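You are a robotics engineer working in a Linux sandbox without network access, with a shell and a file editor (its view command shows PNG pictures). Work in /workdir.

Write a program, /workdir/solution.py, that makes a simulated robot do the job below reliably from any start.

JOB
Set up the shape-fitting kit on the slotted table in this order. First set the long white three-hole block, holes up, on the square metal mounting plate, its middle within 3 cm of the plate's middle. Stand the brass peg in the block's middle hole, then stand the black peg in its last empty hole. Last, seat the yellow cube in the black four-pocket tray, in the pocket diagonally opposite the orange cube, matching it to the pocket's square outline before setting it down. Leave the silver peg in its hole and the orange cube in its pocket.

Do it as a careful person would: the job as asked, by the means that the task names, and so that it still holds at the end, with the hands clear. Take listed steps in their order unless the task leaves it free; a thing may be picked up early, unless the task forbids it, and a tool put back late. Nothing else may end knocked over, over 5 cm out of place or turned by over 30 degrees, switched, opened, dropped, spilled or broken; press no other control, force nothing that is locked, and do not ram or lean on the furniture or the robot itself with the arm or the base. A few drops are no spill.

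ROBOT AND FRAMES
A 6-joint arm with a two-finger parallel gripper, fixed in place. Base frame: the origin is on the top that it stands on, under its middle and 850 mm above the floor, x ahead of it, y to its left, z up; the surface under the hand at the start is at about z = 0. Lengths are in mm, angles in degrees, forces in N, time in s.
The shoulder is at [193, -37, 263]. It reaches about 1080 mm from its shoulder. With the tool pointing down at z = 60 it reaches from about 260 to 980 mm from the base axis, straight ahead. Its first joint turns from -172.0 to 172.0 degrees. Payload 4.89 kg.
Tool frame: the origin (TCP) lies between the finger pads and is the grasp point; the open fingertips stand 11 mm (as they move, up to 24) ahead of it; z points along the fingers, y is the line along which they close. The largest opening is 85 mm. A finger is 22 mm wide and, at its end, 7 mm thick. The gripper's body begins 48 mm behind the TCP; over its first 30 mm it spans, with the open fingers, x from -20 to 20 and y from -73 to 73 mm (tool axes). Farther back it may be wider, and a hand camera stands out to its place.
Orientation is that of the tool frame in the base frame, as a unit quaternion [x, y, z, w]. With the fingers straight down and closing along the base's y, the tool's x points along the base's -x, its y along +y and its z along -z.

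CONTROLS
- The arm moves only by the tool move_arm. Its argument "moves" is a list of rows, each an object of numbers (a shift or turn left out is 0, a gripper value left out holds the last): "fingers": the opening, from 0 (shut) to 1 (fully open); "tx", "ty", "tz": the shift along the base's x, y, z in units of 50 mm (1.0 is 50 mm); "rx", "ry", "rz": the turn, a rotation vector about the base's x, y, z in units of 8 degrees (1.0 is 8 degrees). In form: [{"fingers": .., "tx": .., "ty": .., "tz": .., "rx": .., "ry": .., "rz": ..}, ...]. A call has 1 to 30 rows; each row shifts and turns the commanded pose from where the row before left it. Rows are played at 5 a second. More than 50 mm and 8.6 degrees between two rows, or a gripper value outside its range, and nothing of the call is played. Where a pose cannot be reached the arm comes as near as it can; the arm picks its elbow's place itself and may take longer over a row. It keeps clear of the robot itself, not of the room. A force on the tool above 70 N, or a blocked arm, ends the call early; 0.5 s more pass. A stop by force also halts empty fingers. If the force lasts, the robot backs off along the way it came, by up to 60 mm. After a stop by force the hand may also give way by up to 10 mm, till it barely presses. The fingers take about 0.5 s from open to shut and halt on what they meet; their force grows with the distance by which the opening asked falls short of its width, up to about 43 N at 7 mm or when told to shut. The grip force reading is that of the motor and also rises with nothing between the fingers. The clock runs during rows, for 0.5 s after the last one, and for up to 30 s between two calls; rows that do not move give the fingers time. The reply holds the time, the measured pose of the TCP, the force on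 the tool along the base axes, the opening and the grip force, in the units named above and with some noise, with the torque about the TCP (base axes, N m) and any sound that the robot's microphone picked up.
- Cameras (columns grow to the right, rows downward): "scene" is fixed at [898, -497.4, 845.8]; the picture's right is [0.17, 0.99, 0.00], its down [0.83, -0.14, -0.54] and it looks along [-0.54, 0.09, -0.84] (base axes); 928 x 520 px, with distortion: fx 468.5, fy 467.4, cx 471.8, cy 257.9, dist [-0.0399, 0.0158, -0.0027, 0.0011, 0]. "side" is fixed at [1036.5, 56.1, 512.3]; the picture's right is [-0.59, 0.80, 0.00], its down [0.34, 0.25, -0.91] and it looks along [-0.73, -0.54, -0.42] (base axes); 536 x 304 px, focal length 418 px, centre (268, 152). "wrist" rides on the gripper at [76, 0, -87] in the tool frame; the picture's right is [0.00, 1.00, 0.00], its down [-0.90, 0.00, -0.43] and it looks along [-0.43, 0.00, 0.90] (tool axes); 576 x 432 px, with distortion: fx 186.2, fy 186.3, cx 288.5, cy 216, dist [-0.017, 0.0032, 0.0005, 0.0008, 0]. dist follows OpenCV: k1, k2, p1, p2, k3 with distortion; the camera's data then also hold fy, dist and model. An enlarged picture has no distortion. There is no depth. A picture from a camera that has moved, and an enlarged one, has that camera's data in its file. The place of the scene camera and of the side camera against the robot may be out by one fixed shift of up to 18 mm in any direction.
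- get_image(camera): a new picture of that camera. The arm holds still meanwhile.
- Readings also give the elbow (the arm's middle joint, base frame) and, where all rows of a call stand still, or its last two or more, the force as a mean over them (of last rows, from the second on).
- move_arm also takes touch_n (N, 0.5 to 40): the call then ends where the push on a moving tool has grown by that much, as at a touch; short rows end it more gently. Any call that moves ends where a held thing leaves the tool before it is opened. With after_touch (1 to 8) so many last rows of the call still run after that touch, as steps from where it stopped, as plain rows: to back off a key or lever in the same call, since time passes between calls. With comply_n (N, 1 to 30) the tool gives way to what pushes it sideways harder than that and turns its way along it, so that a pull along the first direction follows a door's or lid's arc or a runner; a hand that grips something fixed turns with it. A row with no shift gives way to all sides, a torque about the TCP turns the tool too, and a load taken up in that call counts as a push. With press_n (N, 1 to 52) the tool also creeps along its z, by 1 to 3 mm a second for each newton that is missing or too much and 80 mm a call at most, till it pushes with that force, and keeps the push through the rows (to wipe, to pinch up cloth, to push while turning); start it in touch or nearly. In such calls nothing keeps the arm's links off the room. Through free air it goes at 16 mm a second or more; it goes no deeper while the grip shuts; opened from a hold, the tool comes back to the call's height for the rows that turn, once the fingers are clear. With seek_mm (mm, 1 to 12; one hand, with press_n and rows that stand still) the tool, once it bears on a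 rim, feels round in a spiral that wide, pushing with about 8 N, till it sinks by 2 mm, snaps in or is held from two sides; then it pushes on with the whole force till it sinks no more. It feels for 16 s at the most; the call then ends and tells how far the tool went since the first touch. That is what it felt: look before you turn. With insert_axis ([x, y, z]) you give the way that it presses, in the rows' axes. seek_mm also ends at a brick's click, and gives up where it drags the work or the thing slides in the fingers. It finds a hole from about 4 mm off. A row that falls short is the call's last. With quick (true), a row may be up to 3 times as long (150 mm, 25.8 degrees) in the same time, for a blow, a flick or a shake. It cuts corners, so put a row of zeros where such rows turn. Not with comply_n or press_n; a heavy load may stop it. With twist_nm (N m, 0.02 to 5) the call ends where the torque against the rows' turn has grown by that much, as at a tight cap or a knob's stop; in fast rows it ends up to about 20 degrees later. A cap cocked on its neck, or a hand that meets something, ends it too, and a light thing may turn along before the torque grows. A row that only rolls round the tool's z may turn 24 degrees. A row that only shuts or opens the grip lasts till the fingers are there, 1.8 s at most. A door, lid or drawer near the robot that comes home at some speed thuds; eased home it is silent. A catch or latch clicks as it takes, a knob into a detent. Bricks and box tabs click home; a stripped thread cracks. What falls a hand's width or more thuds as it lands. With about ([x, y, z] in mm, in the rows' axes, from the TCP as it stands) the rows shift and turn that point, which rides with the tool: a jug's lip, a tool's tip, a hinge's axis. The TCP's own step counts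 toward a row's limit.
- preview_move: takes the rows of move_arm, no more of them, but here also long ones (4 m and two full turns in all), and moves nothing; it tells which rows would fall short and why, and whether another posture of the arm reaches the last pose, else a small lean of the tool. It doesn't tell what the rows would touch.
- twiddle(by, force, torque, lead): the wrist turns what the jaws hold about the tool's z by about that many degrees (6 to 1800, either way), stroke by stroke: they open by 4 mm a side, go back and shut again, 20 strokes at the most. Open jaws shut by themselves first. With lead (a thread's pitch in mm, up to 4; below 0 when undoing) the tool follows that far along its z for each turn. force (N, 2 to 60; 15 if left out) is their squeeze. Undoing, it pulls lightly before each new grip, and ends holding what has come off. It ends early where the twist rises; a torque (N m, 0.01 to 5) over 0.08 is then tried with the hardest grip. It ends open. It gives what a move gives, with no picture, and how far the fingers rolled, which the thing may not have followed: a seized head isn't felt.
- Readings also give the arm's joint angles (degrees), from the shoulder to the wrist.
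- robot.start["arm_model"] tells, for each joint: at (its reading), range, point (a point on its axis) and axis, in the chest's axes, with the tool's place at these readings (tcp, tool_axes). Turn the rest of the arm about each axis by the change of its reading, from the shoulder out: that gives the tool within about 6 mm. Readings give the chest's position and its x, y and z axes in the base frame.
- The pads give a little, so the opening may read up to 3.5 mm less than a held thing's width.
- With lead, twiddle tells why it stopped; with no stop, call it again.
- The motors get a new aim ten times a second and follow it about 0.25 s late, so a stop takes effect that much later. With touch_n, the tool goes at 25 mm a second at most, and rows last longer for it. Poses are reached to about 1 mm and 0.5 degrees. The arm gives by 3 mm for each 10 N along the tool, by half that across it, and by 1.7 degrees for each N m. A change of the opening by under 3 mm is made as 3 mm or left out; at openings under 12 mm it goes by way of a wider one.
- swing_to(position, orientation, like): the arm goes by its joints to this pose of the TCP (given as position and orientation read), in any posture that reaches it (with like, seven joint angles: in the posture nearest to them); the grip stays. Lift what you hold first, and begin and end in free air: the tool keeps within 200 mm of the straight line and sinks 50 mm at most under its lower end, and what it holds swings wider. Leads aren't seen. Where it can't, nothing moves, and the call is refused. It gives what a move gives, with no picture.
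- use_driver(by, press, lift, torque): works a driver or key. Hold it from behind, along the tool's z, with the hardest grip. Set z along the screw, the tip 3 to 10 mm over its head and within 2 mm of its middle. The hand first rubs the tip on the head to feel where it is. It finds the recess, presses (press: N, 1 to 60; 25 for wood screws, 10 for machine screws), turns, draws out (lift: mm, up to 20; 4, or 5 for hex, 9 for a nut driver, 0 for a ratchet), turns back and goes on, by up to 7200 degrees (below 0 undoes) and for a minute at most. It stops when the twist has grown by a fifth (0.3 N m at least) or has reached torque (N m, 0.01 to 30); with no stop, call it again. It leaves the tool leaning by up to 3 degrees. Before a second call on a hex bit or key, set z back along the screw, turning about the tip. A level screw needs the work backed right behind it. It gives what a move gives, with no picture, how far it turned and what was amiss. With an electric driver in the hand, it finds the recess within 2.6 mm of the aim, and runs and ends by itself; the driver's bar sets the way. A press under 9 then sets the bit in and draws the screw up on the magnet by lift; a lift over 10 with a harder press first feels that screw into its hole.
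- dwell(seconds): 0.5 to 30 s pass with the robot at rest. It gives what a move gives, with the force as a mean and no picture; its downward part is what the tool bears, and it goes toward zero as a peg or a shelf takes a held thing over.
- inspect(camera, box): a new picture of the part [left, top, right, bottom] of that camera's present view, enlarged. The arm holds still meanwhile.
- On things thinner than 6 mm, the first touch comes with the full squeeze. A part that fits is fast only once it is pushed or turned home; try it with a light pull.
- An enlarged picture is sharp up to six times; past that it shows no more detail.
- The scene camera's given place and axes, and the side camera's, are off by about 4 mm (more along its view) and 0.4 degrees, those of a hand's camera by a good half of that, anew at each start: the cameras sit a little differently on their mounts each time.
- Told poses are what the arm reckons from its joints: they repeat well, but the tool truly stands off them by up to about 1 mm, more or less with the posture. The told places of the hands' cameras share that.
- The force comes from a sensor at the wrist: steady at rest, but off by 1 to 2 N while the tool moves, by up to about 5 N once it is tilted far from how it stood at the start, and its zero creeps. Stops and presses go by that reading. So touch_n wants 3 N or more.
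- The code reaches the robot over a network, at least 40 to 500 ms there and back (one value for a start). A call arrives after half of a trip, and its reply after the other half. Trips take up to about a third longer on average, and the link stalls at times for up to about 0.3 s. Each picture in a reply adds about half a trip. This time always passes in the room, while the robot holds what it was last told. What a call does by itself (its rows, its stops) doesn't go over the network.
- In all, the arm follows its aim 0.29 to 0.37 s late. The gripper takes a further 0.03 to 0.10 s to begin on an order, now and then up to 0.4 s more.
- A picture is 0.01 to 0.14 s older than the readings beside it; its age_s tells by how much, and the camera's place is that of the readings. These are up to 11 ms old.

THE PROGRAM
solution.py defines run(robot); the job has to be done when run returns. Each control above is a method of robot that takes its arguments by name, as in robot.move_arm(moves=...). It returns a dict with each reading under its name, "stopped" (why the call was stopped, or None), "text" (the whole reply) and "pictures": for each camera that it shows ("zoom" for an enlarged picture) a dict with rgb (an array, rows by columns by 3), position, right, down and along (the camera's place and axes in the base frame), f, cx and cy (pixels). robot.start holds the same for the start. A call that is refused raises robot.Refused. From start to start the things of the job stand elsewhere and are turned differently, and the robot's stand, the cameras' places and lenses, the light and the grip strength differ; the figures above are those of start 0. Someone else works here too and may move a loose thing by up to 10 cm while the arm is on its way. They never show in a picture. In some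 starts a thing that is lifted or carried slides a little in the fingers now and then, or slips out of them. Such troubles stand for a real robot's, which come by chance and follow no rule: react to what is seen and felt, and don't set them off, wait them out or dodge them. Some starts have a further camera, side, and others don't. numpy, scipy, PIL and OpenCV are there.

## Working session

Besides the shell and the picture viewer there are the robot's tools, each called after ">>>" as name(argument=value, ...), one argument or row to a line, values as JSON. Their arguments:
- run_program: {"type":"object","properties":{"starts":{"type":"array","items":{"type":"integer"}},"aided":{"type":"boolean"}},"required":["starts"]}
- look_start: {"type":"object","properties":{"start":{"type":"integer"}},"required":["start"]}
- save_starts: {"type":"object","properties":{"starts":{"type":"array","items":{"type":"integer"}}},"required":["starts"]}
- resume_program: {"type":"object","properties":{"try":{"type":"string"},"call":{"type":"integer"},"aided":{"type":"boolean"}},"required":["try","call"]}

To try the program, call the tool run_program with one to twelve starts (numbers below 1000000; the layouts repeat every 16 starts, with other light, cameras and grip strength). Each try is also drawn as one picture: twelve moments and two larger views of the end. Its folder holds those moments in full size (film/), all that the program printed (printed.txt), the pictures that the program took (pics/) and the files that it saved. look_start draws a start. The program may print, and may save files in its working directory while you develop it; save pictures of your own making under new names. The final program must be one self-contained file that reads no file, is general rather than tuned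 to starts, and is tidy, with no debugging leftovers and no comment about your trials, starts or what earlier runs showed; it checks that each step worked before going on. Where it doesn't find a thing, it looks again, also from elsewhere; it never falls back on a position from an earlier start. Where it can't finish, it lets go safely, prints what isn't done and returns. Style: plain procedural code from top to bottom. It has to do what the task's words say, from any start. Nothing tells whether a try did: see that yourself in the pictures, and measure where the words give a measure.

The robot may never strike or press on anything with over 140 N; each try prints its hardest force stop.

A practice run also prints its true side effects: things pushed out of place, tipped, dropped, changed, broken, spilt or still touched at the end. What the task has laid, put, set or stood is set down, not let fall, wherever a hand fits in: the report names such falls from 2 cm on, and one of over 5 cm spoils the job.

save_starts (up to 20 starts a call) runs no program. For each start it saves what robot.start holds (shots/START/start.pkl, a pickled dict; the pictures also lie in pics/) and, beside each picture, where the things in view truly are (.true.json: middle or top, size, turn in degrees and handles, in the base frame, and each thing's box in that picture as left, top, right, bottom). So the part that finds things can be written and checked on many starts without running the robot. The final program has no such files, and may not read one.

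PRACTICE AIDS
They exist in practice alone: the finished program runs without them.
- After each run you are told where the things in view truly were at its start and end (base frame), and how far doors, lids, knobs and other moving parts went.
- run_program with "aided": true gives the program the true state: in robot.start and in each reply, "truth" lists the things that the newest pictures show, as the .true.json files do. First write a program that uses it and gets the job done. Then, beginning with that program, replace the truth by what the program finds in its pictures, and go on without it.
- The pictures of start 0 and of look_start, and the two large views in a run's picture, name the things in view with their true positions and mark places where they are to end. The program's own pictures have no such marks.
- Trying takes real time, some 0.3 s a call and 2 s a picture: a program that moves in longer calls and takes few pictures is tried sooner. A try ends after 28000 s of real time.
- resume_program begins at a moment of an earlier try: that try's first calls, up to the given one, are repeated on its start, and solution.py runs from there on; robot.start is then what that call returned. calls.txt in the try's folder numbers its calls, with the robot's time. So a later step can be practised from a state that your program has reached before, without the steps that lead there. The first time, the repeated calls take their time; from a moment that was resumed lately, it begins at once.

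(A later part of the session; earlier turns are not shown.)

View /workdir/pics/a.png

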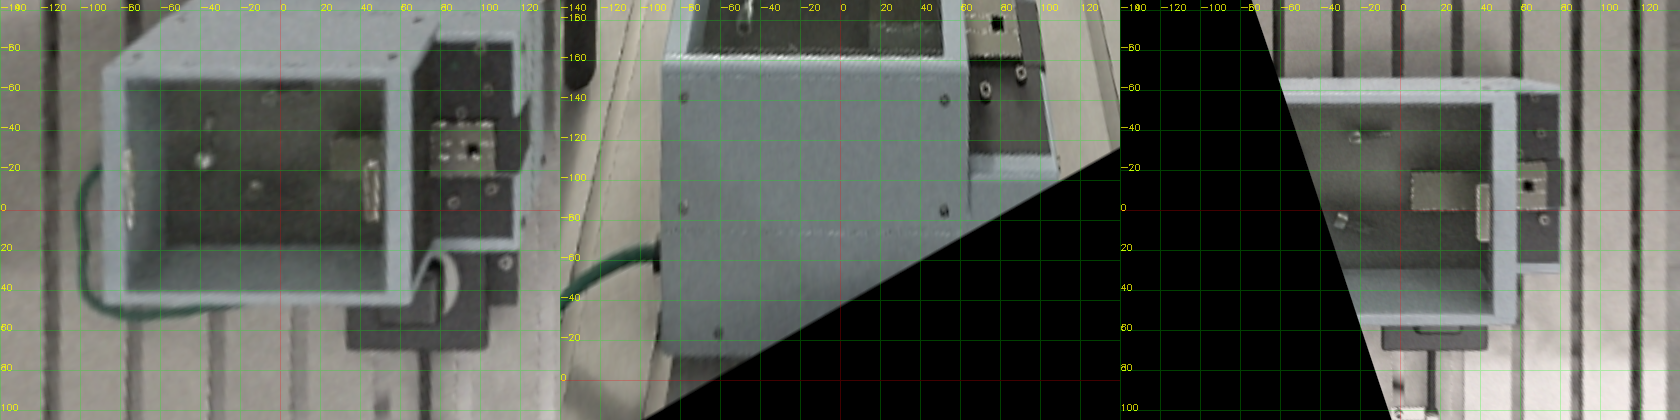

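```bash
cd /workdir && ls -la && cat src/a_model.py
```

```text
total 88
drwxr-xr-x  7 agent agent  4096 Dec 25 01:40 .
drwxr-xr-x 22 root  root   4096 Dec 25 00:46 ..
-rw-r--r--  1 agent agent 10727 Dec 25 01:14 aided1.py
-rw-r--r--  1 agent agent  1115 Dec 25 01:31 dev.py
-rw-r--r--  1 agent agent   666 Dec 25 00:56 mont.py
-rw-r--r--  1 agent agent  1661 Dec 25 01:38 o0.txt
-rw-r--r--  1 agent agent  1666 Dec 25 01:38 o1.txt
drwxr-xr-x  2 agent agent  4096 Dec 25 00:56 pics
drwxr-xr-x 19 agent agent  4096 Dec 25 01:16 runs
drwxr-xr-x 18 agent agent  4096 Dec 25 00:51 shots
-rw-r--r--  1 agent agent 10727 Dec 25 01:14 solution.py
drwxr-xr-x  2 agent agent  4096 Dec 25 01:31 src
drwxr-xr-x  3 agent agent  4096 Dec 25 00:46 start0
-rw-r--r--  1 agent agent   731 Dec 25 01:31 t1.py
-rw-r--r--  1 agent agent   744 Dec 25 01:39 t2.py
-rw-r--r--  1 agent agent  2085 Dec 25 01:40 t3.py
-rw-r--r--  1 agent agent  1514 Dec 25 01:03 util.py
"""Set up the shape-fitting kit: block onto the plate, brass peg, black peg, yellow cube.

Everything is found with the wrist camera, by matching edge models of the parts to its pictures.
Lengths are in mm and angles in degrees. A hand pose is [x, y, z, yaw, tilt]: the fingers always
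close along a level line, and tilt leans them about that line.
"""
import cv2
import numpy as np
from scipy.spatial.transform import Rotation

X, Y, Z = np.eye(3)

# The parts: their shape, size, edge rounding and colour.
PARTS = {
    "plate": dict(shape="plate", size=(200, 190, 15), round=0.0, colour=None),
    "block": dict(shape="block", size=(140, 60, 30), round=1.5, colour="white"),
    "tray": dict(shape="tray", size=(124, 124, 18), round=0.3, colour="black"),
    "feeder": dict(shape="feeder", size=(146, 119, 149), round=0.0, colour=None),
    "yellow cube": dict(shape="cube", size=(50, 50, 50), round=1.5, colour="yellow"),
    "orange cube": dict(shape="cube", size=(50, 50, 50), round=1.5, colour="orange"),
    "spare cube": dict(shape="cube", size=(50, 50, 50), round=1.5, colour=None),
    "brass peg": dict(shape="peg", size=(20, 20, 60), round=0.8, colour="yellow"),
    "black peg": dict(shape="peg", size=(20, 20, 60), round=0.8, colour="black"),
    "silver peg": dict(shape="peg", size=(20, 20, 60), round=0.8, colour=None),
}
# Where things sit in their holder, from its middle. The block's +x end and the tray's
# (+x, +y) pocket are the ones to be filled.
SEATS = {
    "block": ("plate", (0, 0, 22.5)),
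    "silver peg": ("block", (-45, 0, 20)),
    "brass peg": ("block", (0, 0, 20)),
    "black peg": ("block", (45, 0, 20)),
    "orange cube": ("tray", (-29.5, -29.5, 20)),
    "yellow cube": ("tray", (29.5, 29.5, 20)),
}
PLATE_HOLES = [(0, 0, 12), (55, 0, 3), (-55, 0, 3)] + [(x, y, 4) for x in (-47, 47) for y in (-47, 47)]
PLATE_SCREWS = [(x, y) for x in (-85, 85) for y in (-75, 75)]

# The robot: where its first two joints cross, its links, and the slab that it stands on.
SHOULDER = np.array([60.0, 0.0, 263.0])
TOOL_LENGTH, WRIST_LENGTH, WRIST_OFFSET, ARM_REACH = 242.0, 100.0, 133.3, 808.0
BASE_RANGE, ROLL_LIMIT = (-108.0, 165.0), 165.0
SLAB = (np.array([18.0, -50.0, 50.0]), np.eye(3), np.array([140.0, 175.0, 50.0]))


# ---------------------------------------------------------------- geometry

def wrap(angle, period=360.0):
    return (angle + period / 2) % period - period / 2


def heading(angle):
    return np.array([np.cos(np.radians(angle)), np.sin(np.radians(angle)), 0.0])


def angle_of(vector):
    return np.degrees(np.arctan2(vector[1], vector[0]))


def unit(vectors):
    return vectors / np.maximum(np.linalg.norm(vectors, axis=-1, keepdims=True), 1e-9)


def turn(yaw, pitch=0.0):
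    return Rotation.from_euler("ZY", [yaw, pitch], degrees=True).as_matrix()


def tool_axes(pose):
    return turn(pose[3], 180.0 - pose[4])


def thing_at(name, centre, axes):
    return dict(name=name, centre=np.array(centre, float), axes=axes, score=0.0)


def seated(name, holder):
    """The part as it stands in its seat in that holder."""
    return thing_at(name, holder["centre"] + holder["axes"] @ SEATS[name][1], holder["axes"])


def box_of(thing):
    return thing["centre"], thing["axes"], np.array(PARTS[thing["name"]]["size"]) / 2


def finger_tip(gap):
    """How far the fingertips stand ahead of the grasp point at this opening."""
    return np.sqrt(57.0 ** 2 - (gap / 2 - 6) ** 2) - 33.0


def gripper_spans(gap):
    """The gripper as boxes in the tool frame: (low corner, high corner), the camera last."""
    tip, inner = finger_tip(gap), gap / 2
    side = [((-11, inner, tip - 8), (11, inner + 7, tip)),
            ((-11, inner, tip - 34), (11, inner + 14, tip - 8)),
            ((-19, inner, tip - 44), (19, inner + 16, tip - 34)),
            ((-19, inner / 2, -100), (19, min(inner + 40, 75), tip - 44))]
    spans = [(np.array(low) * (1, sign, 1), np.array(high) * (1, sign, 1)) for low, high in side for sign in (1, -1)]
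    return spans + [(np.array(low), np.array(high)) for low, high in (
        ((-20, -68, -100), (20, 68, -62)), ((-20, -35, -62), (20, 35, -48)), ((-38, -38, -200), (38, 38, -95)),
        ((-57, -18, -130), (-38, 18, -82)), ((38, -18, -135), (100, 18, -80)))]


def gripper_boxes(position, axes, gap):
    return [(position + axes @ (low + high) / 2, axes, abs(high - low) / 2) for low, high in gripper_spans(gap)]


def box_distance(points, box):
    """Distance from each point to a box; below zero inside it."""
    beyond = abs((points - box[0]) @ box[1]) - box[2]
    return np.linalg.norm(np.maximum(beyond, 0), axis=-1) + np.minimum(beyond.max(-1), 0)


def hidden(points, eye, boxes):
    """Which points lie behind one of the boxes, seen from the eye."""
    covered = np.zeros(len(points), bool)
    for centre, axes, half in boxes:
        start, way = (eye - centre) @ axes, (points - eye) @ axes + 1e-9
        first, second = (-half - start) / way, (half - start) / way
        enter, leave = np.minimum(first, second).max(1), np.maximum(first, second).min(1)
        covered |= (enter < leave) & (enter < 0.99) & (leave > 0)
    return covered


# ---------------------------------------------------------------- edge models
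# An edge sample is four rows: its place, its direction and the normals of its two faces.

def straight_edge(start, end, first, second, step):
    start, end = np.array(start, float), np.array(end, float)
    count = max(2, int(np.linalg.norm(end - start) / step))
    return [(start + (end - start) * share, unit(end - start), first, second)
            for share in (np.arange(count) + 1.0) / (count + 1)]


def round_edge(centre, radius, face, outward, step):
    count = max(8, int(2 * np.pi * radius / step))
    return [(np.array(centre) + radius * heading(a), heading(a + 90), face, outward * heading(a))
            for a in np.arange(count) * 360.0 / count]


def box_edges(half, step):
    edges = []
    for along, first, second in ((X, Y, Z), (Y, X, Z), (Z, X, Y)):
        for a in (first, -first):
            for b in (second, -second):
                edges += straight_edge(half * (a + b - along), half * (a + b + along), a, b, step)
    return edges


def pocket_edges(centre, half, step):
    edges = []
    for out, along in ((X, Y), (-X, Y), (Y, X), (-Y, X)):
        edges += straight_edge(centre + half * (out - along), centre + half * (out + along), Z, Z, step)
    return edges


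def edge_model(part):
    """Edge samples of a part in its own frame, each with the radius that it is rounded by."""
    half = np.array(part["size"]) / 2
    core, top, inner = half - part["round"], half[2] * Z, []
    if part["shape"] == "peg":
        outer = round_edge(core[2] * Z, core[0], Z, 1, 1.5) + round_edge(-core[2] * Z, core[0], -Z, 1, 1.5)
    else:
        outer = box_edges(core, 2.5 if part["shape"] == "cube" else 5.0)
    if part["shape"] in ("plate", "tray", "feeder"):
        outer = [edge for edge in outer if edge[3][2] > 0.5]
    if part["shape"] == "plate":
        for x, y, radius in PLATE_HOLES:
            inner += round_edge(top + (x, y, 0), radius, Z, 0, 1.5)
    if part["shape"] == "block":
        for x in (-45, 0, 45):
            inner += round_edge(top + x * X, 11, Z, 0, 1.5)
    if part["shape"] == "tray":
        for x in (-29.5, 29.5):
            for y in (-29.5, 29.5):
                inner += pocket_edges(top + (x, y, 0), 26.5, 7.0)
    return np.array(outer + inner), np.array([part["round"]] * len(outer) + [0.0] * len(inner))


EDGE_MODELS = {name: edge_model(part) for name, part in PARTS.items()}


def outline(thing, eye):
    """Points and directions of the thing's edges that face the eye."""
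    edges, rounding = EDGE_MODELS[thing["name"]]
    part = PARTS[thing["name"]]
    eye = (eye - thing["centre"]) @ thing["axes"]
    points, directions, first, second = edges.transpose(1, 0, 2)
    sees_first, sees_second = [((eye - points) * face).sum(1) > 0 for face in (first, second)]
    between, across = unit(first + second), unit(np.cross(directions, eye - points))
    across *= np.sign((across * between).sum(1, keepdims=True))
    points = points + rounding[:, None] * np.where((sees_first & sees_second)[:, None], between, across)
    points, directions = points[sees_first | sees_second], directions[sees_first | sees_second]
    radius, away = part["size"][0] / 2, np.hypot(eye[0], eye[1])
    if part["shape"] == "peg" and away > 1.5 * radius:
        spread = np.degrees(np.arccos(radius / away))
        count = int(np.interp(away / np.linalg.norm(eye), (0, 0.6), (4, 28)))
        for sign in (1, -1):
            flank = radius * heading(angle_of(eye) + sign * spread) + np.linspace(-28, 28, count)[:, None] * Z
            points, directions = np.vstack([points, flank]), np.vstack([directions, np.tile(Z, (count, 1))])
    return thing["centre"] + points @ thing["axes"].T, directions @ thing["axes"].T
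```

```bash
cd /workdir && cat src/b_vision.py && cat dev.py && cat t1.py
```

```text
# ---------------------------------------------------------------- pictures

def make_view(picture, reading, correction):
    """A picture with its camera, corrected by the calibration, and what the gripper hides in it."""
    image = cv2.GaussianBlur(picture["rgb"].astype(np.float32), (0, 0), 0.7)
    hue, saturation, _ = cv2.split(cv2.cvtColor(image / 255, cv2.COLOR_RGB2HSV))
    light = image.mean(2)
    light = light / max(np.percentile(light, 80), 1.0)
    vivid, pale = np.interp(saturation, (0.33, 0.5), (0, 1)), np.interp(saturation, (0.35, 0.55), (1, 0))
    colours = dict(yellow=vivid * np.interp(hue, (31, 36, 62, 72), (0, 1, 1, 0)),
                   orange=vivid * np.interp(hue, (13, 18, 31, 36), (0, 1, 1, 0)),
                   black=pale * np.interp(light, (0.38, 0.6), (1, 0)),
                   white=pale * np.interp(light, (0.55, 0.85), (0, 1)))
    hand = np.array(reading["position"], float), Rotation.from_quat(reading["orientation"]).as_matrix()
    view = dict(image=image, colours={name: layer.astype(np.float32) for name, layer in colours.items()},
                eye=np.array(picture["position"], float),
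                axes=unit(np.array([picture["right"], picture["down"], picture["along"]], float)),
                focal=np.array([picture["f"], picture.get("fy", picture["f"])]),
                middle=np.array([picture["cx"], picture["cy"]]) - 0.5,
                distortion=picture.get("dist", (0, 0, 0, 0, 0)),
                covers=gripper_boxes(*hand, reading["finger_gap"])[:-1])
    return shifted_view(view, correction)


def shifted_view(view, change):
    """The view with its camera shifted and turned, both along the camera's own axes."""
    return dict(view, eye=view["eye"] + change[:3] @ view["axes"],
                axes=Rotation.from_rotvec(change[3:]).as_matrix().T @ view["axes"])


def project(view, points):
    local = (points - view["eye"]) @ view["axes"].T
    depth = np.maximum(local[..., 2], 1.0)
    x, y = np.clip(local[..., 0] / depth, -3, 3), np.clip(local[..., 1] / depth, -3, 3)
    k1, k2, p1, p2, k3 = view["distortion"]
    r2 = x * x + y * y
    gain = 1 + r2 * (k1 + r2 * (k2 + r2 * k3))
    bent = np.stack([x * gain + 2 * p1 * x * y + p2 * (r2 + 2 * x * x),
                     y * gain + 2 * p2 * x * y + p1 * (r2 + 2 * y * y)], -1)
    return view["middle"] + view["focal"] * bent


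def in_picture(view, pixels, margin=3):
    return ((pixels > margin) & (pixels < np.array(view["image"].shape[1::-1]) - 1 - margin)).all(-1)


def sample(image, pixels):
    return cv2.remap(image, pixels.astype(np.float32), None, cv2.INTER_LINEAR, borderMode=cv2.BORDER_REPLICATE)


# ---------------------------------------------------------------- fitting a part to pictures

def match_edges(view, thing, reach, covers):
    """For each visible model edge point: how far off the picture's edge is, in mm across it.

    Returns the points, the directions in space that those distances are measured along, the
    distances, the size of a pixel there, and whether an edge was found at all.
    """
    points, directions = outline(thing, view["eye"])
    keep = in_picture(view, project(view, points)) & ~hidden(points, view["eye"], view["covers"] + covers)
    points, directions = points[keep], directions[keep]
    if len(points) < 6:
        return np.zeros((0, 3)), np.zeros((0, 3)), np.zeros(0), np.zeros(0), np.zeros(0, bool)
    across = unit(np.cross(directions, points - view["eye"]))
    pixels = project(view, points)
    along = unit(project(view, points + 0.5 * directions) - pixels)
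    normal = along[:, ::-1] * (1, -1)
    per_mm = ((project(view, points + 0.5 * across) - pixels) * normal).sum(1) * 2
    normal, pixel = normal * np.sign(per_mm)[:, None], 1 / np.maximum(abs(per_mm), 1e-3)
    span = max(2.0, reach / np.median(pixel))
    steps = np.arange(-int(span) - 2, int(span) + 3)
    line = pixels[:, None] + steps[:, None] * normal[:, None]
    before, at, after = [sample(view["image"], line + side * along[:, None]) for side in (-1, 0, 1)]
    profile = (before + at + after) / 3
    slope = np.linalg.norm(profile[:, 2:] - profile[:, :-2], axis=2)
    sideways = np.linalg.norm(after - before, axis=2)[:, 1:-1]
    contrast = slope / (np.linalg.norm(profile[:, 1:-1], axis=2) + 60)
    peak = (slope[:, 1:-1] >= slope[:, 2:]) & (slope[:, 1:-1] > slope[:, :-2])
    peak &= (contrast[:, 1:-1] > 0.035) & (sideways[:, 1:-1] < 0.5 * slope[:, 1:-1])
    merit = peak * np.sqrt(np.minimum(contrast[:, 1:-1], 0.4)) * np.exp(-(steps[2:-2] / span) ** 2)
    rows, best = np.arange(len(points)), merit.argmax(1)
    left, centre, right = [slope[rows, best + k] for k in range(3)]
    fine = np.clip(0.5 * (right - left) / np.maximum(2 * centre - left - right, 1e-6), -0.5, 0.5)
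    return points, across, (steps[best + 2] + fine) * pixel, pixel, merit[rows, best] > 0


def fit(thing, views, freedom, frame=np.eye(3), covers=(), reach=6.0, calibrate=False):
    """Move the thing till its edges lie on those of the pictures, and score the match from 0 to 1.

    freedom gives how far it may be expected to shift along and turn about each axis of the frame.
    With calibrate, the camera's place on the hand is fitted too and returned as "correction".
    """
    spread = np.r_[freedom[:3], np.radians(freedom[3:]), np.r_[[4.0] * 3, [0.008] * 3] * calibrate] + 1e-6
    total = np.zeros(12)
    for window in reach * np.array([1, 0.7, 0.5, 0.3, 0.2, 0.15, 0.1]):
        rows, errors, pixels = [], [], []
        for view in views:
            view = shifted_view(view, total[6:])
            points, across, error, pixel, found = match_edges(view, thing, max(window, 1.0), list(covers))
            rows.append(np.hstack([across @ frame, np.cross(points - thing["centre"], across) @ frame,
                                   -across @ view["axes"].T,
                                   -np.cross(points - view["eye"], across) @ view["axes"].T])[found])
            errors.append(error[found])
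            pixels.append(pixel[found])
        rows, errors, pixels = np.vstack(rows), np.concatenate(errors), np.concatenate(pixels)
        change, noise = np.zeros(12), np.maximum(0.6, 1.5 * pixels)
        for width in (0.8, 0.5, 0.3, 0.2):
            misfit = (errors - rows @ change) / np.maximum(width * window, 0.6 * noise)
            weighted = rows.T / (1 + misfit ** 2) ** 2 / noise ** 2
            change = np.linalg.solve(weighted @ rows + np.diag(spread ** -2), weighted @ errors - total / spread ** 2)
        total += change
        thing = dict(thing, centre=thing["centre"] + frame @ change[:3],
                     axes=Rotation.from_rotvec(frame @ change[3:6]).as_matrix() @ thing["axes"])
    views = [shifted_view(view, total[6:]) for view in views]
    return dict(thing, score=match_score(thing, views, covers), correction=total[6:])


def match_score(thing, views, covers=()):
    """The share of the thing's visible edges that the pictures show, less if its colour is wrong."""
    hits, tints, part = [], [], PARTS[thing["name"]]
    spots = np.array([(x, y, z) for x in (-0.3, 0.3) for y in (-0.35, 0.35) for z in (0, 0.4)]) * part["size"]
    spots = thing["centre"] + spots * (0.5 if part["shape"] == "peg" else 1) @ thing["axes"].T
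    for view in views:
        _, _, error, pixel, found = match_edges(view, thing, 1.0, list(covers))
        hits += list(found & (abs(error) < np.maximum(0.7, pixel)))
        shown = in_picture(view, project(view, spots)) & ~hidden(spots, view["eye"], view["covers"] + list(covers))
        if part["colour"] and shown.any():
            tints += list(sample(view["colours"][part["colour"]], project(view, spots[shown])[None])[0])
    tint = min(1.0, np.mean(tints) / 0.6) if tints else 1.0
    return sum(hits) / max(len(hits), 0.25 * len(EDGE_MODELS[thing["name"]][0])) * tint


# ---------------------------------------------------------------- searching the table

def top_view(views, corner, shape, cell, height):
    """What the pictures agree on in a level plane: edge directions (as doubled angles) and colours."""
    grid = np.dstack([*np.meshgrid(*[corner[k] + cell * np.arange(shape[k]) for k in (0, 1)]),
                      np.full(shape[::-1], float(height))])
    sums, weights = {}, np.full(shape[::-1], 0.02, np.float32)
    for view in views:
        pixels, rays = project(view, grid), unit(grid - view["eye"])
        above_fingers = rays @ view["axes"][1] < view.get("free_below", 0.13) * (rays @ view["axes"][2])
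        weight = (in_picture(view, pixels) & above_fingers) * np.maximum(-rays[..., 2] - 0.4, 0) ** 2
        weight = weight.astype(np.float32)
        blur = 0.4 * cell * view["focal"][0] / (view["eye"][2] - height)
        flat = np.log(sample(cv2.GaussianBlur(view["image"], (0, 0), blur), pixels) + 25)
        dx, dy = cv2.Sobel(flat, cv2.CV_32F, 1, 0) / 8, cv2.Sobel(flat, cv2.CV_32F, 0, 1) / 8
        power = (dx * dx + dy * dy).sum(2) + 0.004
        layers = {name: sample(layer, pixels) for name, layer in view["colours"].items()}
        layers.update(cos=(dy * dy - dx * dx).sum(2) / power, sin=-2 * (dx * dy).sum(2) / power)
        sums = {name: sums.get(name, 0) + weight * layer for name, layer in layers.items()}
        weights += weight
    return {name: layer / weights for name, layer in sums.items()}


def template(name, axes, cell):
    """The part seen from straight above, as weights for the edge layers and the colour layer."""
    points, directions = outline(thing_at(name, (0, 0, 0), axes), 1e5 * Z)
    level = (abs(directions[:, 2]) < 0.5) & (points[:, 2] > -1)
    points, directions = points[level], directions[level]
    radius = int(np.linalg.norm(points[:, :2], axis=1).max() / cell) + 6
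    columns, rows = (np.round(points[:, :2] / cell).astype(int) + radius).T
    angles = 2 * np.arctan2(directions[:, 1], directions[:, 0])
    layers = np.zeros((2 * radius + 1, 2 * radius + 1, 3), np.float32)
    np.add.at(layers, (rows, columns), np.c_[np.cos(angles), np.sin(angles), 0 * angles] / len(points))
    inside = np.zeros(layers.shape[:2], np.uint8)
    cv2.fillConvexPoly(inside, cv2.convexHull(np.c_[columns, rows].astype(np.int32)), 1)
    around = cv2.dilate(inside, np.ones((9, 9), np.uint8)) - cv2.dilate(inside, np.ones((3, 3), np.uint8))
    layers[..., 2] = 0.6 * (inside / inside.sum() - around / around.sum())
    return layers


def resting_ways(name, floor, toppled):
    """How the part may rest on that floor: (height of its middle, height of its outline, its turns)."""
    part = PARTS[name]
    length = part["size"][2]
    period, step = dict(peg=(1, 1), cube=(90, 10), tray=(90, 5)).get(part["shape"], (180, 4))
    ways = [(floor + length / 2, floor + length, [turn(yaw) for yaw in range(0, period, step)])]
    if toppled and part["shape"] == "peg":
        ways.append((floor + 10, floor + 10, [turn(yaw, 90) for yaw in range(0, 180, 10)]))
    return ways


def search(name, views, region, floors=(0,), toppled=False, tries=4, covers=(), maps=None):
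    """Places in the region (low and high corner) where the pictures show the part, the best first."""
    cell, corner = 2.5, np.array(region[0][:2], float)
    shape = tuple(((np.array(region[1][:2]) - corner) / cell).astype(int))
    maps, found = {} if maps is None else maps, []
    for middle, height, turns in [way for floor in floors for way in resting_ways(name, floor, toppled)]:
        if height not in maps:
            maps[height] = top_view(views, corner, shape, cell, height)
        top = maps[height]
        layers = np.dstack([top["cos"], top["sin"], top.get(PARTS[name]["colour"], 0 * top["cos"])])
        scores = np.array([cv2.filter2D(layers[..., k], -1, weights[..., k], borderType=cv2.BORDER_CONSTANT)
                           for weights in (template(name, axes, cell) for axes in turns) for k in range(3)])
        scores = scores.reshape(len(turns), 3, *scores.shape[1:]).sum(1)
        best = scores.max(0)
        for _ in range(tries):
            row, column = np.unravel_index(best.argmax(), best.shape)
            guess = thing_at(name, (*(corner + cell * np.array([column, row])), middle),
                             turns[scores[:, row, column].argmax()])
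            near = sorted([view for view in views if faces(view, guess["centre"])],
                          key=lambda view: np.linalg.norm(view["eye"] - guess["centre"]))[:4]
            if near:
                found.append(dict(fit(guess, near, (8, 8, 0, 0, 0, 8), covers=covers), peak=best[row, column]))
            cv2.circle(best, (int(column), int(row)), int(25 / cell), -1.0, -1)
    return sorted(found, key=lambda thing: -thing["score"] - thing["peak"])


def faces(view, point):
    return in_picture(view, project(view, point)) and not hidden(point[None], view["eye"], view["covers"])[0]


import pickle, glob, time, numpy as np, cv2
from PIL import Image
exec(open('/workdir/src/a_model.py').read()); exec(open('/workdir/src/b_vision.py').read())
TN={'plate':'mounting plate','block':'peg block','tray':'cube pallet','black peg':'plastic peg','silver peg':'aluminium peg','feeder':'screw feeder'}
def truth(T,n):
    t=T.get(TN.get(n,n))
    if t is None: return None
    c=t['c'].copy()
    if n=='plate': c[2]-=7.5
    return thing_at(n,c,turn(t['yaw']))
def V(s,corr=np.zeros(6)): return make_view(s['cam'],s['reading'],corr)
def draw(view,things,covers=()):
    im=np.clip(255*(view['image']/255)**.8,0,255).astype(np.uint8).copy()
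    for t in things:
        p,a,e,px,f=match_edges(view,t,1.0,list(covers))
        for q,ok in zip(project(view,p),f&(abs(e)<np.maximum(.7,px))): cv2.circle(im,(int(round(q[0])),int(round(q[1]))),1,(0,255,0) if ok else (255,0,0),-1)
    return im
def sheet(ims,out,cols=3,size=(576,432)):
    ims=[cv2.resize(i,size) for i in ims]; ims+=[0*ims[0]]*(-len(ims)%cols)
    Image.fromarray(np.vstack([np.hstack(ims[i:i+cols]) for i in range(0,len(ims),cols)])).save(out)
from dev import *
import sys
for d in sorted(glob.glob('runs/00[56]*/shots.pkl'))[int(sys.argv[1])::2]:
    S=pickle.load(open(d,'rb')); SV=[s for s in S if s['tag']=='survey']; T=SV[-1]['truth']; views=[V(s) for s in SV]
    E=np.array([v['eye'] for v in views]); region=(E.min(0)-330,E.max(0)+400); maps={}; t0=time.time(); out=d.split('/')[1][4:].ljust(8)
    for n in ['plate','block','tray','yellow cube','brass peg','black peg','feeder']:
        f=search(n,views,region,maps=maps); t=truth(T,n)
        e=np.linalg.norm(f[0]['centre']-t['centre']) if t else -1
        out+=' |%s e%.0f %.2f/%.2f (%.2f/%.2f)'%(n[:5],e,f[0]['score'],f[0]['peak'],f[1]['score'],f[1]['peak'])
    print(out,'%.0fs'%(time.time()-t0),flush=True)
```

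```bash
cd /workdir && cat aided1.py
```

```text
import numpy as np, pickle, time
from scipy.spatial.transform import Rotation as Rot
AX=np.array([60.,0.])
def wrap(a,period=360.): return (a+period/2)%period-period/2
def ori(yaw,tilt): return (Rot.from_euler('ZY',[yaw,180-tilt],degrees=True)).as_matrix()
def unit(a): return np.array([np.cos(np.radians(a)),np.sin(np.radians(a)),0.])
def tip(g): return 24-57+np.sqrt(57**2-(g/2-6)**2)
def arm(pose):
    R=ori(*pose[3:]); W=pose[:3]-242*R[:,2]-[60,0,263]
    phi=np.degrees(np.arctan2(W[1],W[0])-np.arcsin(min(1,133.3/np.hypot(W[0],W[1]))))
    a=np.cross(R[:,2],unit(phi+90)); a/=np.linalg.norm(a); w=W-100*a
    return np.hypot(w@unit(phi),w[2]), np.degrees(np.arctan2(np.cross(a,-R[:,0])@R[:,2],-a@R[:,0]))
def bearing(p): return np.degrees(np.arctan2(p[1],p[0]-60))
def gpts(g):
    t=tip(g); out=[]
    for x0,x1,y0,y1,z in [(-11,11,g/2,g/2+7,t),(-11,11,g/2,g/2+14,t-8),(-14,14,g/2,g/2+14,t-30),(-20,20,g/2,g/2+33,t-42),(-20,20,0,g/2+33,-48),(-20,20,0,75,-75),(-57,100,0,18,-82),(-38,38,0,38,-100),(-57,100,0,18,-130)]:
        X,Y=np.meshgrid(np.linspace(x0,x1,2+int((x1-x0)/10)),np.linspace(y0,y1,2+int((y1-y0)/10)))
        for s in (1,-1): out.append(np.c_[X.ravel(),s*Y.ravel(),np.full(X.size,z)])
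    return np.vstack(out)
def clear(pose,g,obs):
    P=pose[:3]+gpts(g)@ori(*pose[3:]).T; best=99
    for x,y,yaw,a,b,h in obs:
        d=P-[x,y,0]; q=np.c_[abs(d@unit(yaw))-a/2,abs(d@unit(yaw+90))-b/2,d[:,2]-h]
        best=min(best,(np.linalg.norm(np.maximum(q,0),axis=1)+np.minimum(q.max(1),0)).min())
    return best
def run(robot):
    st=robot.start; S=dict(pose=np.array(st['position']+[0,0.]),r=st); T={}; f=open('log.txt','w'); shots=[]
    def log(*a): print(*a,file=f,flush=True)
    def upd(r):
        for t in r.get('truth',[]):
            if 'centre' in t or 'top' in t:
                c=np.array(t.get('centre',t.get('top')),float)
                if t['name'] in T and t['name'] in ('peg block','brass peg','plastic peg','yellow cube','cube pallet',"pallet's back right pocket") and t['name']!=S.get('held') and np.abs(T[t['name']]['c']-c).max()>2: log('   MOVED',t['name'],T[t['name']]['c'],c,t.get('yaw'),t.get('tilt'),'tcp',S['r']['position'])
                T[t['name']]=dict(t,c=c)
    upd(st)
    def pic(tag,box=None):
        r=robot.inspect(camera='wrist',box=box) if box else robot.get_image(camera='wrist'); upd(r)
        shots.append(dict(tag=tag,cam=r['pictures']['zoom' if box else 'wrist'],truth=dict(T),reading={k:S['r'][k] for k in ('position','orientation','finger_gap')}))
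        return shots[-1]['cam']
    def zoom(tag,p,size):
        R=ori(*S['pose'][3:]); d=R.T@(np.array(p)-S['pose'][:3])-[76,0,-87]; z=d@[-.43,0,.903]
        u=288+186*d[1]/z; v=216+186*(d@[-.903,0,-.43])/z; h=max(36,186*size/2/z)
        return pic(tag,[int(max(0,u-h*4/3)),int(max(0,v-h)),int(min(576,u+h*4/3)),int(min(432,v+h))])
    def play(path,g=None,**kw):
        rows=[]; q=S['pose']
        for p in path:
            d=(p[:3]-q[:3])/50; rv=np.degrees(Rot.from_matrix(ori(*p[3:])@ori(*q[3:]).T).as_rotvec())/8
            rows.append(dict(zip(('tx','ty','tz','rx','ry','rz'),map(float,np.r_[d,rv])))); q=p
            if g is not None: rows[-1]['fingers']=g/85
        for i in range(0,len(rows),30):
            r=S['r']=robot.move_arm(moves=rows[i:i+30],**kw); upd(r)
            if r['stopped']:
                k=int(np.argmin([np.linalg.norm(p[:3]-r['position']) for p in path])); S['pose']=np.r_[r['position'],path[k][3:]]
                if 'as was asked' not in r['stopped']: log('   STOP',r['clock'],r['position'],r['stopped'],[k for k in r if 'sound' in k or 'hear' in k])
                return r
        S['pose']=np.array(path[-1])
        if 'sound' in r['text'] or 'hear' in r['text']: log('  SOUND',r['text'].replace('\n',' | '))
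        if np.linalg.norm(S['pose'][:3]-r['position'])>3: log('   SHORT',S['pose'],r['position'])
        return r
    def line(p,step=35,g=None,**kw):
        p=np.array(p,float); q=S['pose']; n=int(max(1,np.ceil(np.linalg.norm(p[:3]-q[:3])/step),np.ceil(np.abs(p[3:]-q[3:]).sum()/7)))
        return play([q+(p-q)*(i+1)/n for i in range(n)],g,**kw)
    def arc(p,z):
        p=np.array(p,float); p[3]=bearing(p)-10+wrap(p[3]-bearing(p)+10); q=S['pose']
        def pol(a): return np.array([np.hypot(a[0]-60,a[1]),bearing(a),max(z,a[2]),a[3],a[4]])
        a,b=pol(q),pol(p); n=int(max(np.abs(b-a)@[1/35,max(a[0],b[0])/57/35,1/35,0,0],np.abs(b-a)[3:].sum()/7))+1
        path=[np.r_[q[:2],h,q[3:]] for h in np.linspace(q[2],a[2],2+int((a[2]-q[2])/30))[1:]]
        for i in range(n):
            c=a+(b-a)*(i+1)/n; path.append(np.r_[AX+c[0]*unit(c[1])[:2],c[2:]])
        path+=[np.r_[p[:2],h,p[3:]] for h in np.linspace(b[2],p[2],2+int((b[2]-p[2])/30))[1:]]
        return play(path)
    def grip(g):
        return play([S['pose']]*3,g)
    def up(p,dz): return np.array(p,float)+[0,0,dz,0,0]
    sc=st['pictures']['scene']; mid=sc['position']-sc['along']*sc['position'][2]/sc['along'][2]
    b0=bearing(T["pallet's back right pocket"]['c']); log('bearing',b0,bearing(mid),mid)
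    for r_,z,tl,bs in [(470,380,0,(-48,-24,0,24,48)),(740,300,12,(45,27,9,-9,-27,-45))]:
        for b in bs:
            arc(np.r_[AX+r_*unit(b0+b)[:2],z,b0+b,tl],300); pic('survey')
    pl=T['mounting plate']; py=pl['yaw']
    def rel(dx,dy): return (pl['c']+unit(py-90)*dx+unit(py)*dy)[:2]
    def obstacles(skip):
        o=[(18,-48,0,280,350,100),(*rel(455,380),py,130,200,152),(*pl['c'][:2],py,200,200,15)]
        o+=[(*rel(a,b),py,14,14,20) for a in (-80,80) for b in (-80,80)]
        for n,t in T.items():
            if n!=skip and ('cube' in n or n.endswith(' peg') or n=='peg block'): o.append((*t['c'][:2],t['yaw'],*t['size'][:2],t['foot_top_z'][1]))
        return o
    def choose(cands,g,skip):
        obs=obstacles(skip); best=None
        for p,cost in cands:
            p=np.array(p,float); (d,j),(d2,_)=arm(p),arm(up(p,130))
            if max(d,d2)>805 or abs(j)>160: continue
            c=clear(p,g,obs); s=min(c,15)-cost-abs(j)/90-abs(p[4])/5
            if best is None or s>best[0]: best=s,p,c
        log('  chose',np.round(best[1],1),'clear',round(best[2],1)); return best[1]
    for k,(dy,z) in enumerate([(-70,200),(0,140),(90,200)]):
        y=bearing(pl['c'])+180+dy
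        if abs(arm(np.r_[pl['c'][:2],z,y,0])[1])>160: y+=40
        arc(np.r_[pl['c'][:2]+30*unit(y)[:2],z,y,0],230); zoom('plate',pl['c'],260)
    def pick(name,cands,g,size):
        for att in range(4):
            c0=T[name]['c'].copy(); p=choose(cands(),g,name); log('pick',name,c0)
            if arc(up(p,130),230)['stopped']: continue
            p[3]=S['pose'][3]; grip(g); zoom(name+' high',c0,size*1.5)
            line(up(p,65)); zoom(name+' low',c0,size)
            if np.abs(T[name]['c']-c0).max()>2: continue
            r=line(p,10,touch_n=5); zoom(name+' at',c0,size)
            if r['stopped'] or np.abs(T[name]['c']-c0).max()>2: line(up(p,130)); continue
            S['held']=name; r=grip(0); log('  grip',r['finger_gap'],r['grip_force'],r['ft_force'],r['torque'])
            r=line(up(p,130),20); zoom(name+' held',S['pose'][:3]+c0-p[:3],size)
            log('  lifted',r['finger_gap'],r['ft_force'],r['torque'],'offset',T[name]['c']-r['position'],c0-p[:3],T[name]['tilt'],T[name]['yaw'])
            if r['finger_gap']>10: return p
            log('  LOST',T[name]); S['held']=None; pic('lost'); grip(85)
            if T[name]['tilt']%90>5 or (T[name]['tilt']>5 and 'cube' not in name): return None
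    def place(name,cands,g,size,gap):
        p=choose(cands(),g,name); r=arc(up(p,90),230); p[3]=S['pose'][3]
        zoom(name+' over',p[:3]-[0,0,40],180)
        log('  carried',r['finger_gap'],r['ft_force'],r['torque'],'offset',T[name]['c']-r['position'],T[name]['tilt'],T[name]['yaw'])
        if r['finger_gap']<10 or r['stopped']: log('  LOST',T[name]); S['held']=None; pic('lost'); return False
        p2=choose(cands(),g,name); p2[3]=p[3]+wrap(p2[3]-p[3]); p=p2; line(up(p,90)); r=line(up(p,gap+12))
        zoom(name+' near',p[:3]-[0,0,20],size); log('  near',np.round(np.array(r['position'])-p[:3],1),T[name]['c'],T[name]['tilt'])
        r=line(up(p,-5),3,touch_n=4) if not r['stopped'] else r; log('  down',np.round(np.array(r['position'])-p[:3],1),r['ft_force'],T[name]['c'],T[name]['tilt'])
        if gap and r['position'][2]-p[2]>gap/2+4:
            r=S['r']=robot.move_arm(moves=[dict(tx=0)]*5,press_n=8,seek_mm=4,insert_axis=[0,0,-1]); upd(r); log('  SEEK',r['position'],r['ft_force'],r['stopped'],r['text'].split('z of:')[1].replace('\n',' | ')[:400]); S['pose'][:3]=r['position']
        grip(g); S['held']=None; line(up(S['pose'],110)); zoom(name+' done',T[name]['c'],180); log('  placed',T[name]['c'],T[name]['tilt'],T[name]['yaw']); return True
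    def lost(name):
        grip(85); c=T[name]['c']; b=bearing(c); r=min(np.hypot(c[0]-60,c[1]),760)
        for db,dr in ((-10,0),(0,60),(10,0)):
            arc(np.r_[AX+max(380,r+dr)*unit(b+db)[:2],300,b+db,0],280); pic('search '+name)
        arc(np.r_[AX+r*unit(b)[:2],150,b,0],230); zoom('lying '+name,T[name]['c'],140); log('  lies',T[name])
    def job():
        B='peg block'
        p=pick(B,lambda:[(np.r_[T[B]['c'][:2]+s*unit(T[B]['yaw'])[:2],z,T[B]['yaw']+y,0],abs(s+6)/5+(z-24)/3) for s in range(-12,36,6) for z in (24,30,37) for y in (0,180)],74,170)
        if p is None: return
        off=np.array(S['r']['position'])-T[B]['c']
        if not place(B,lambda:[(np.r_[pl['c']+[0,0,15]+off,p[3:]],0)],74,170,0): return
        for name,hole in (('brass peg',"peg block's middle hole"),('plastic peg',"peg block's right hole")):
            p=pick(name,lambda:[(np.r_[T[name]['c'][:2],53,y,t],0) for y in range(0,360,15) for t in (0,10,20)],45,90)
            if p is None: lost(name); continue
            def cands():
                y=T[B]['yaw']+180; off=Rot.from_euler('z',y-S['pose'][3],degrees=True).apply(np.array(S['r']['position'])-T[name]['c'])
                return [(np.r_[T[hole]['c']+[0,0,30]+off,y,p[4]],0)]
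            if not place(name,cands,34,110,25): lost(name)
        C='yellow cube'; P="pallet's back right pocket"
        p=pick(C,lambda:[(np.r_[T[C]['c'][:2],z,T[C]['yaw']+y,t],0) for y in range(0,360,90) for t,z in ((0,42),(15,43),(25,44),(35,44),(45,44))],72,110)
        if p is None: return
        def cands():
            out=[]
            for k in range(4):
                y=S['pose'][3]+T[P]['yaw']-T[C]['yaw']+90*k; off=Rot.from_euler('z',y-S['pose'][3],degrees=True).apply(np.array(S['r']['position'])-T[C]['c'])
                out.append((np.r_[T[P]['c']+[0,0,25]+off,y,p[4]],0))
            return out
        place(C,cands,62,170,14)
    try: job()
    finally: pickle.dump(shots,open('shots.pkl','wb'))
```

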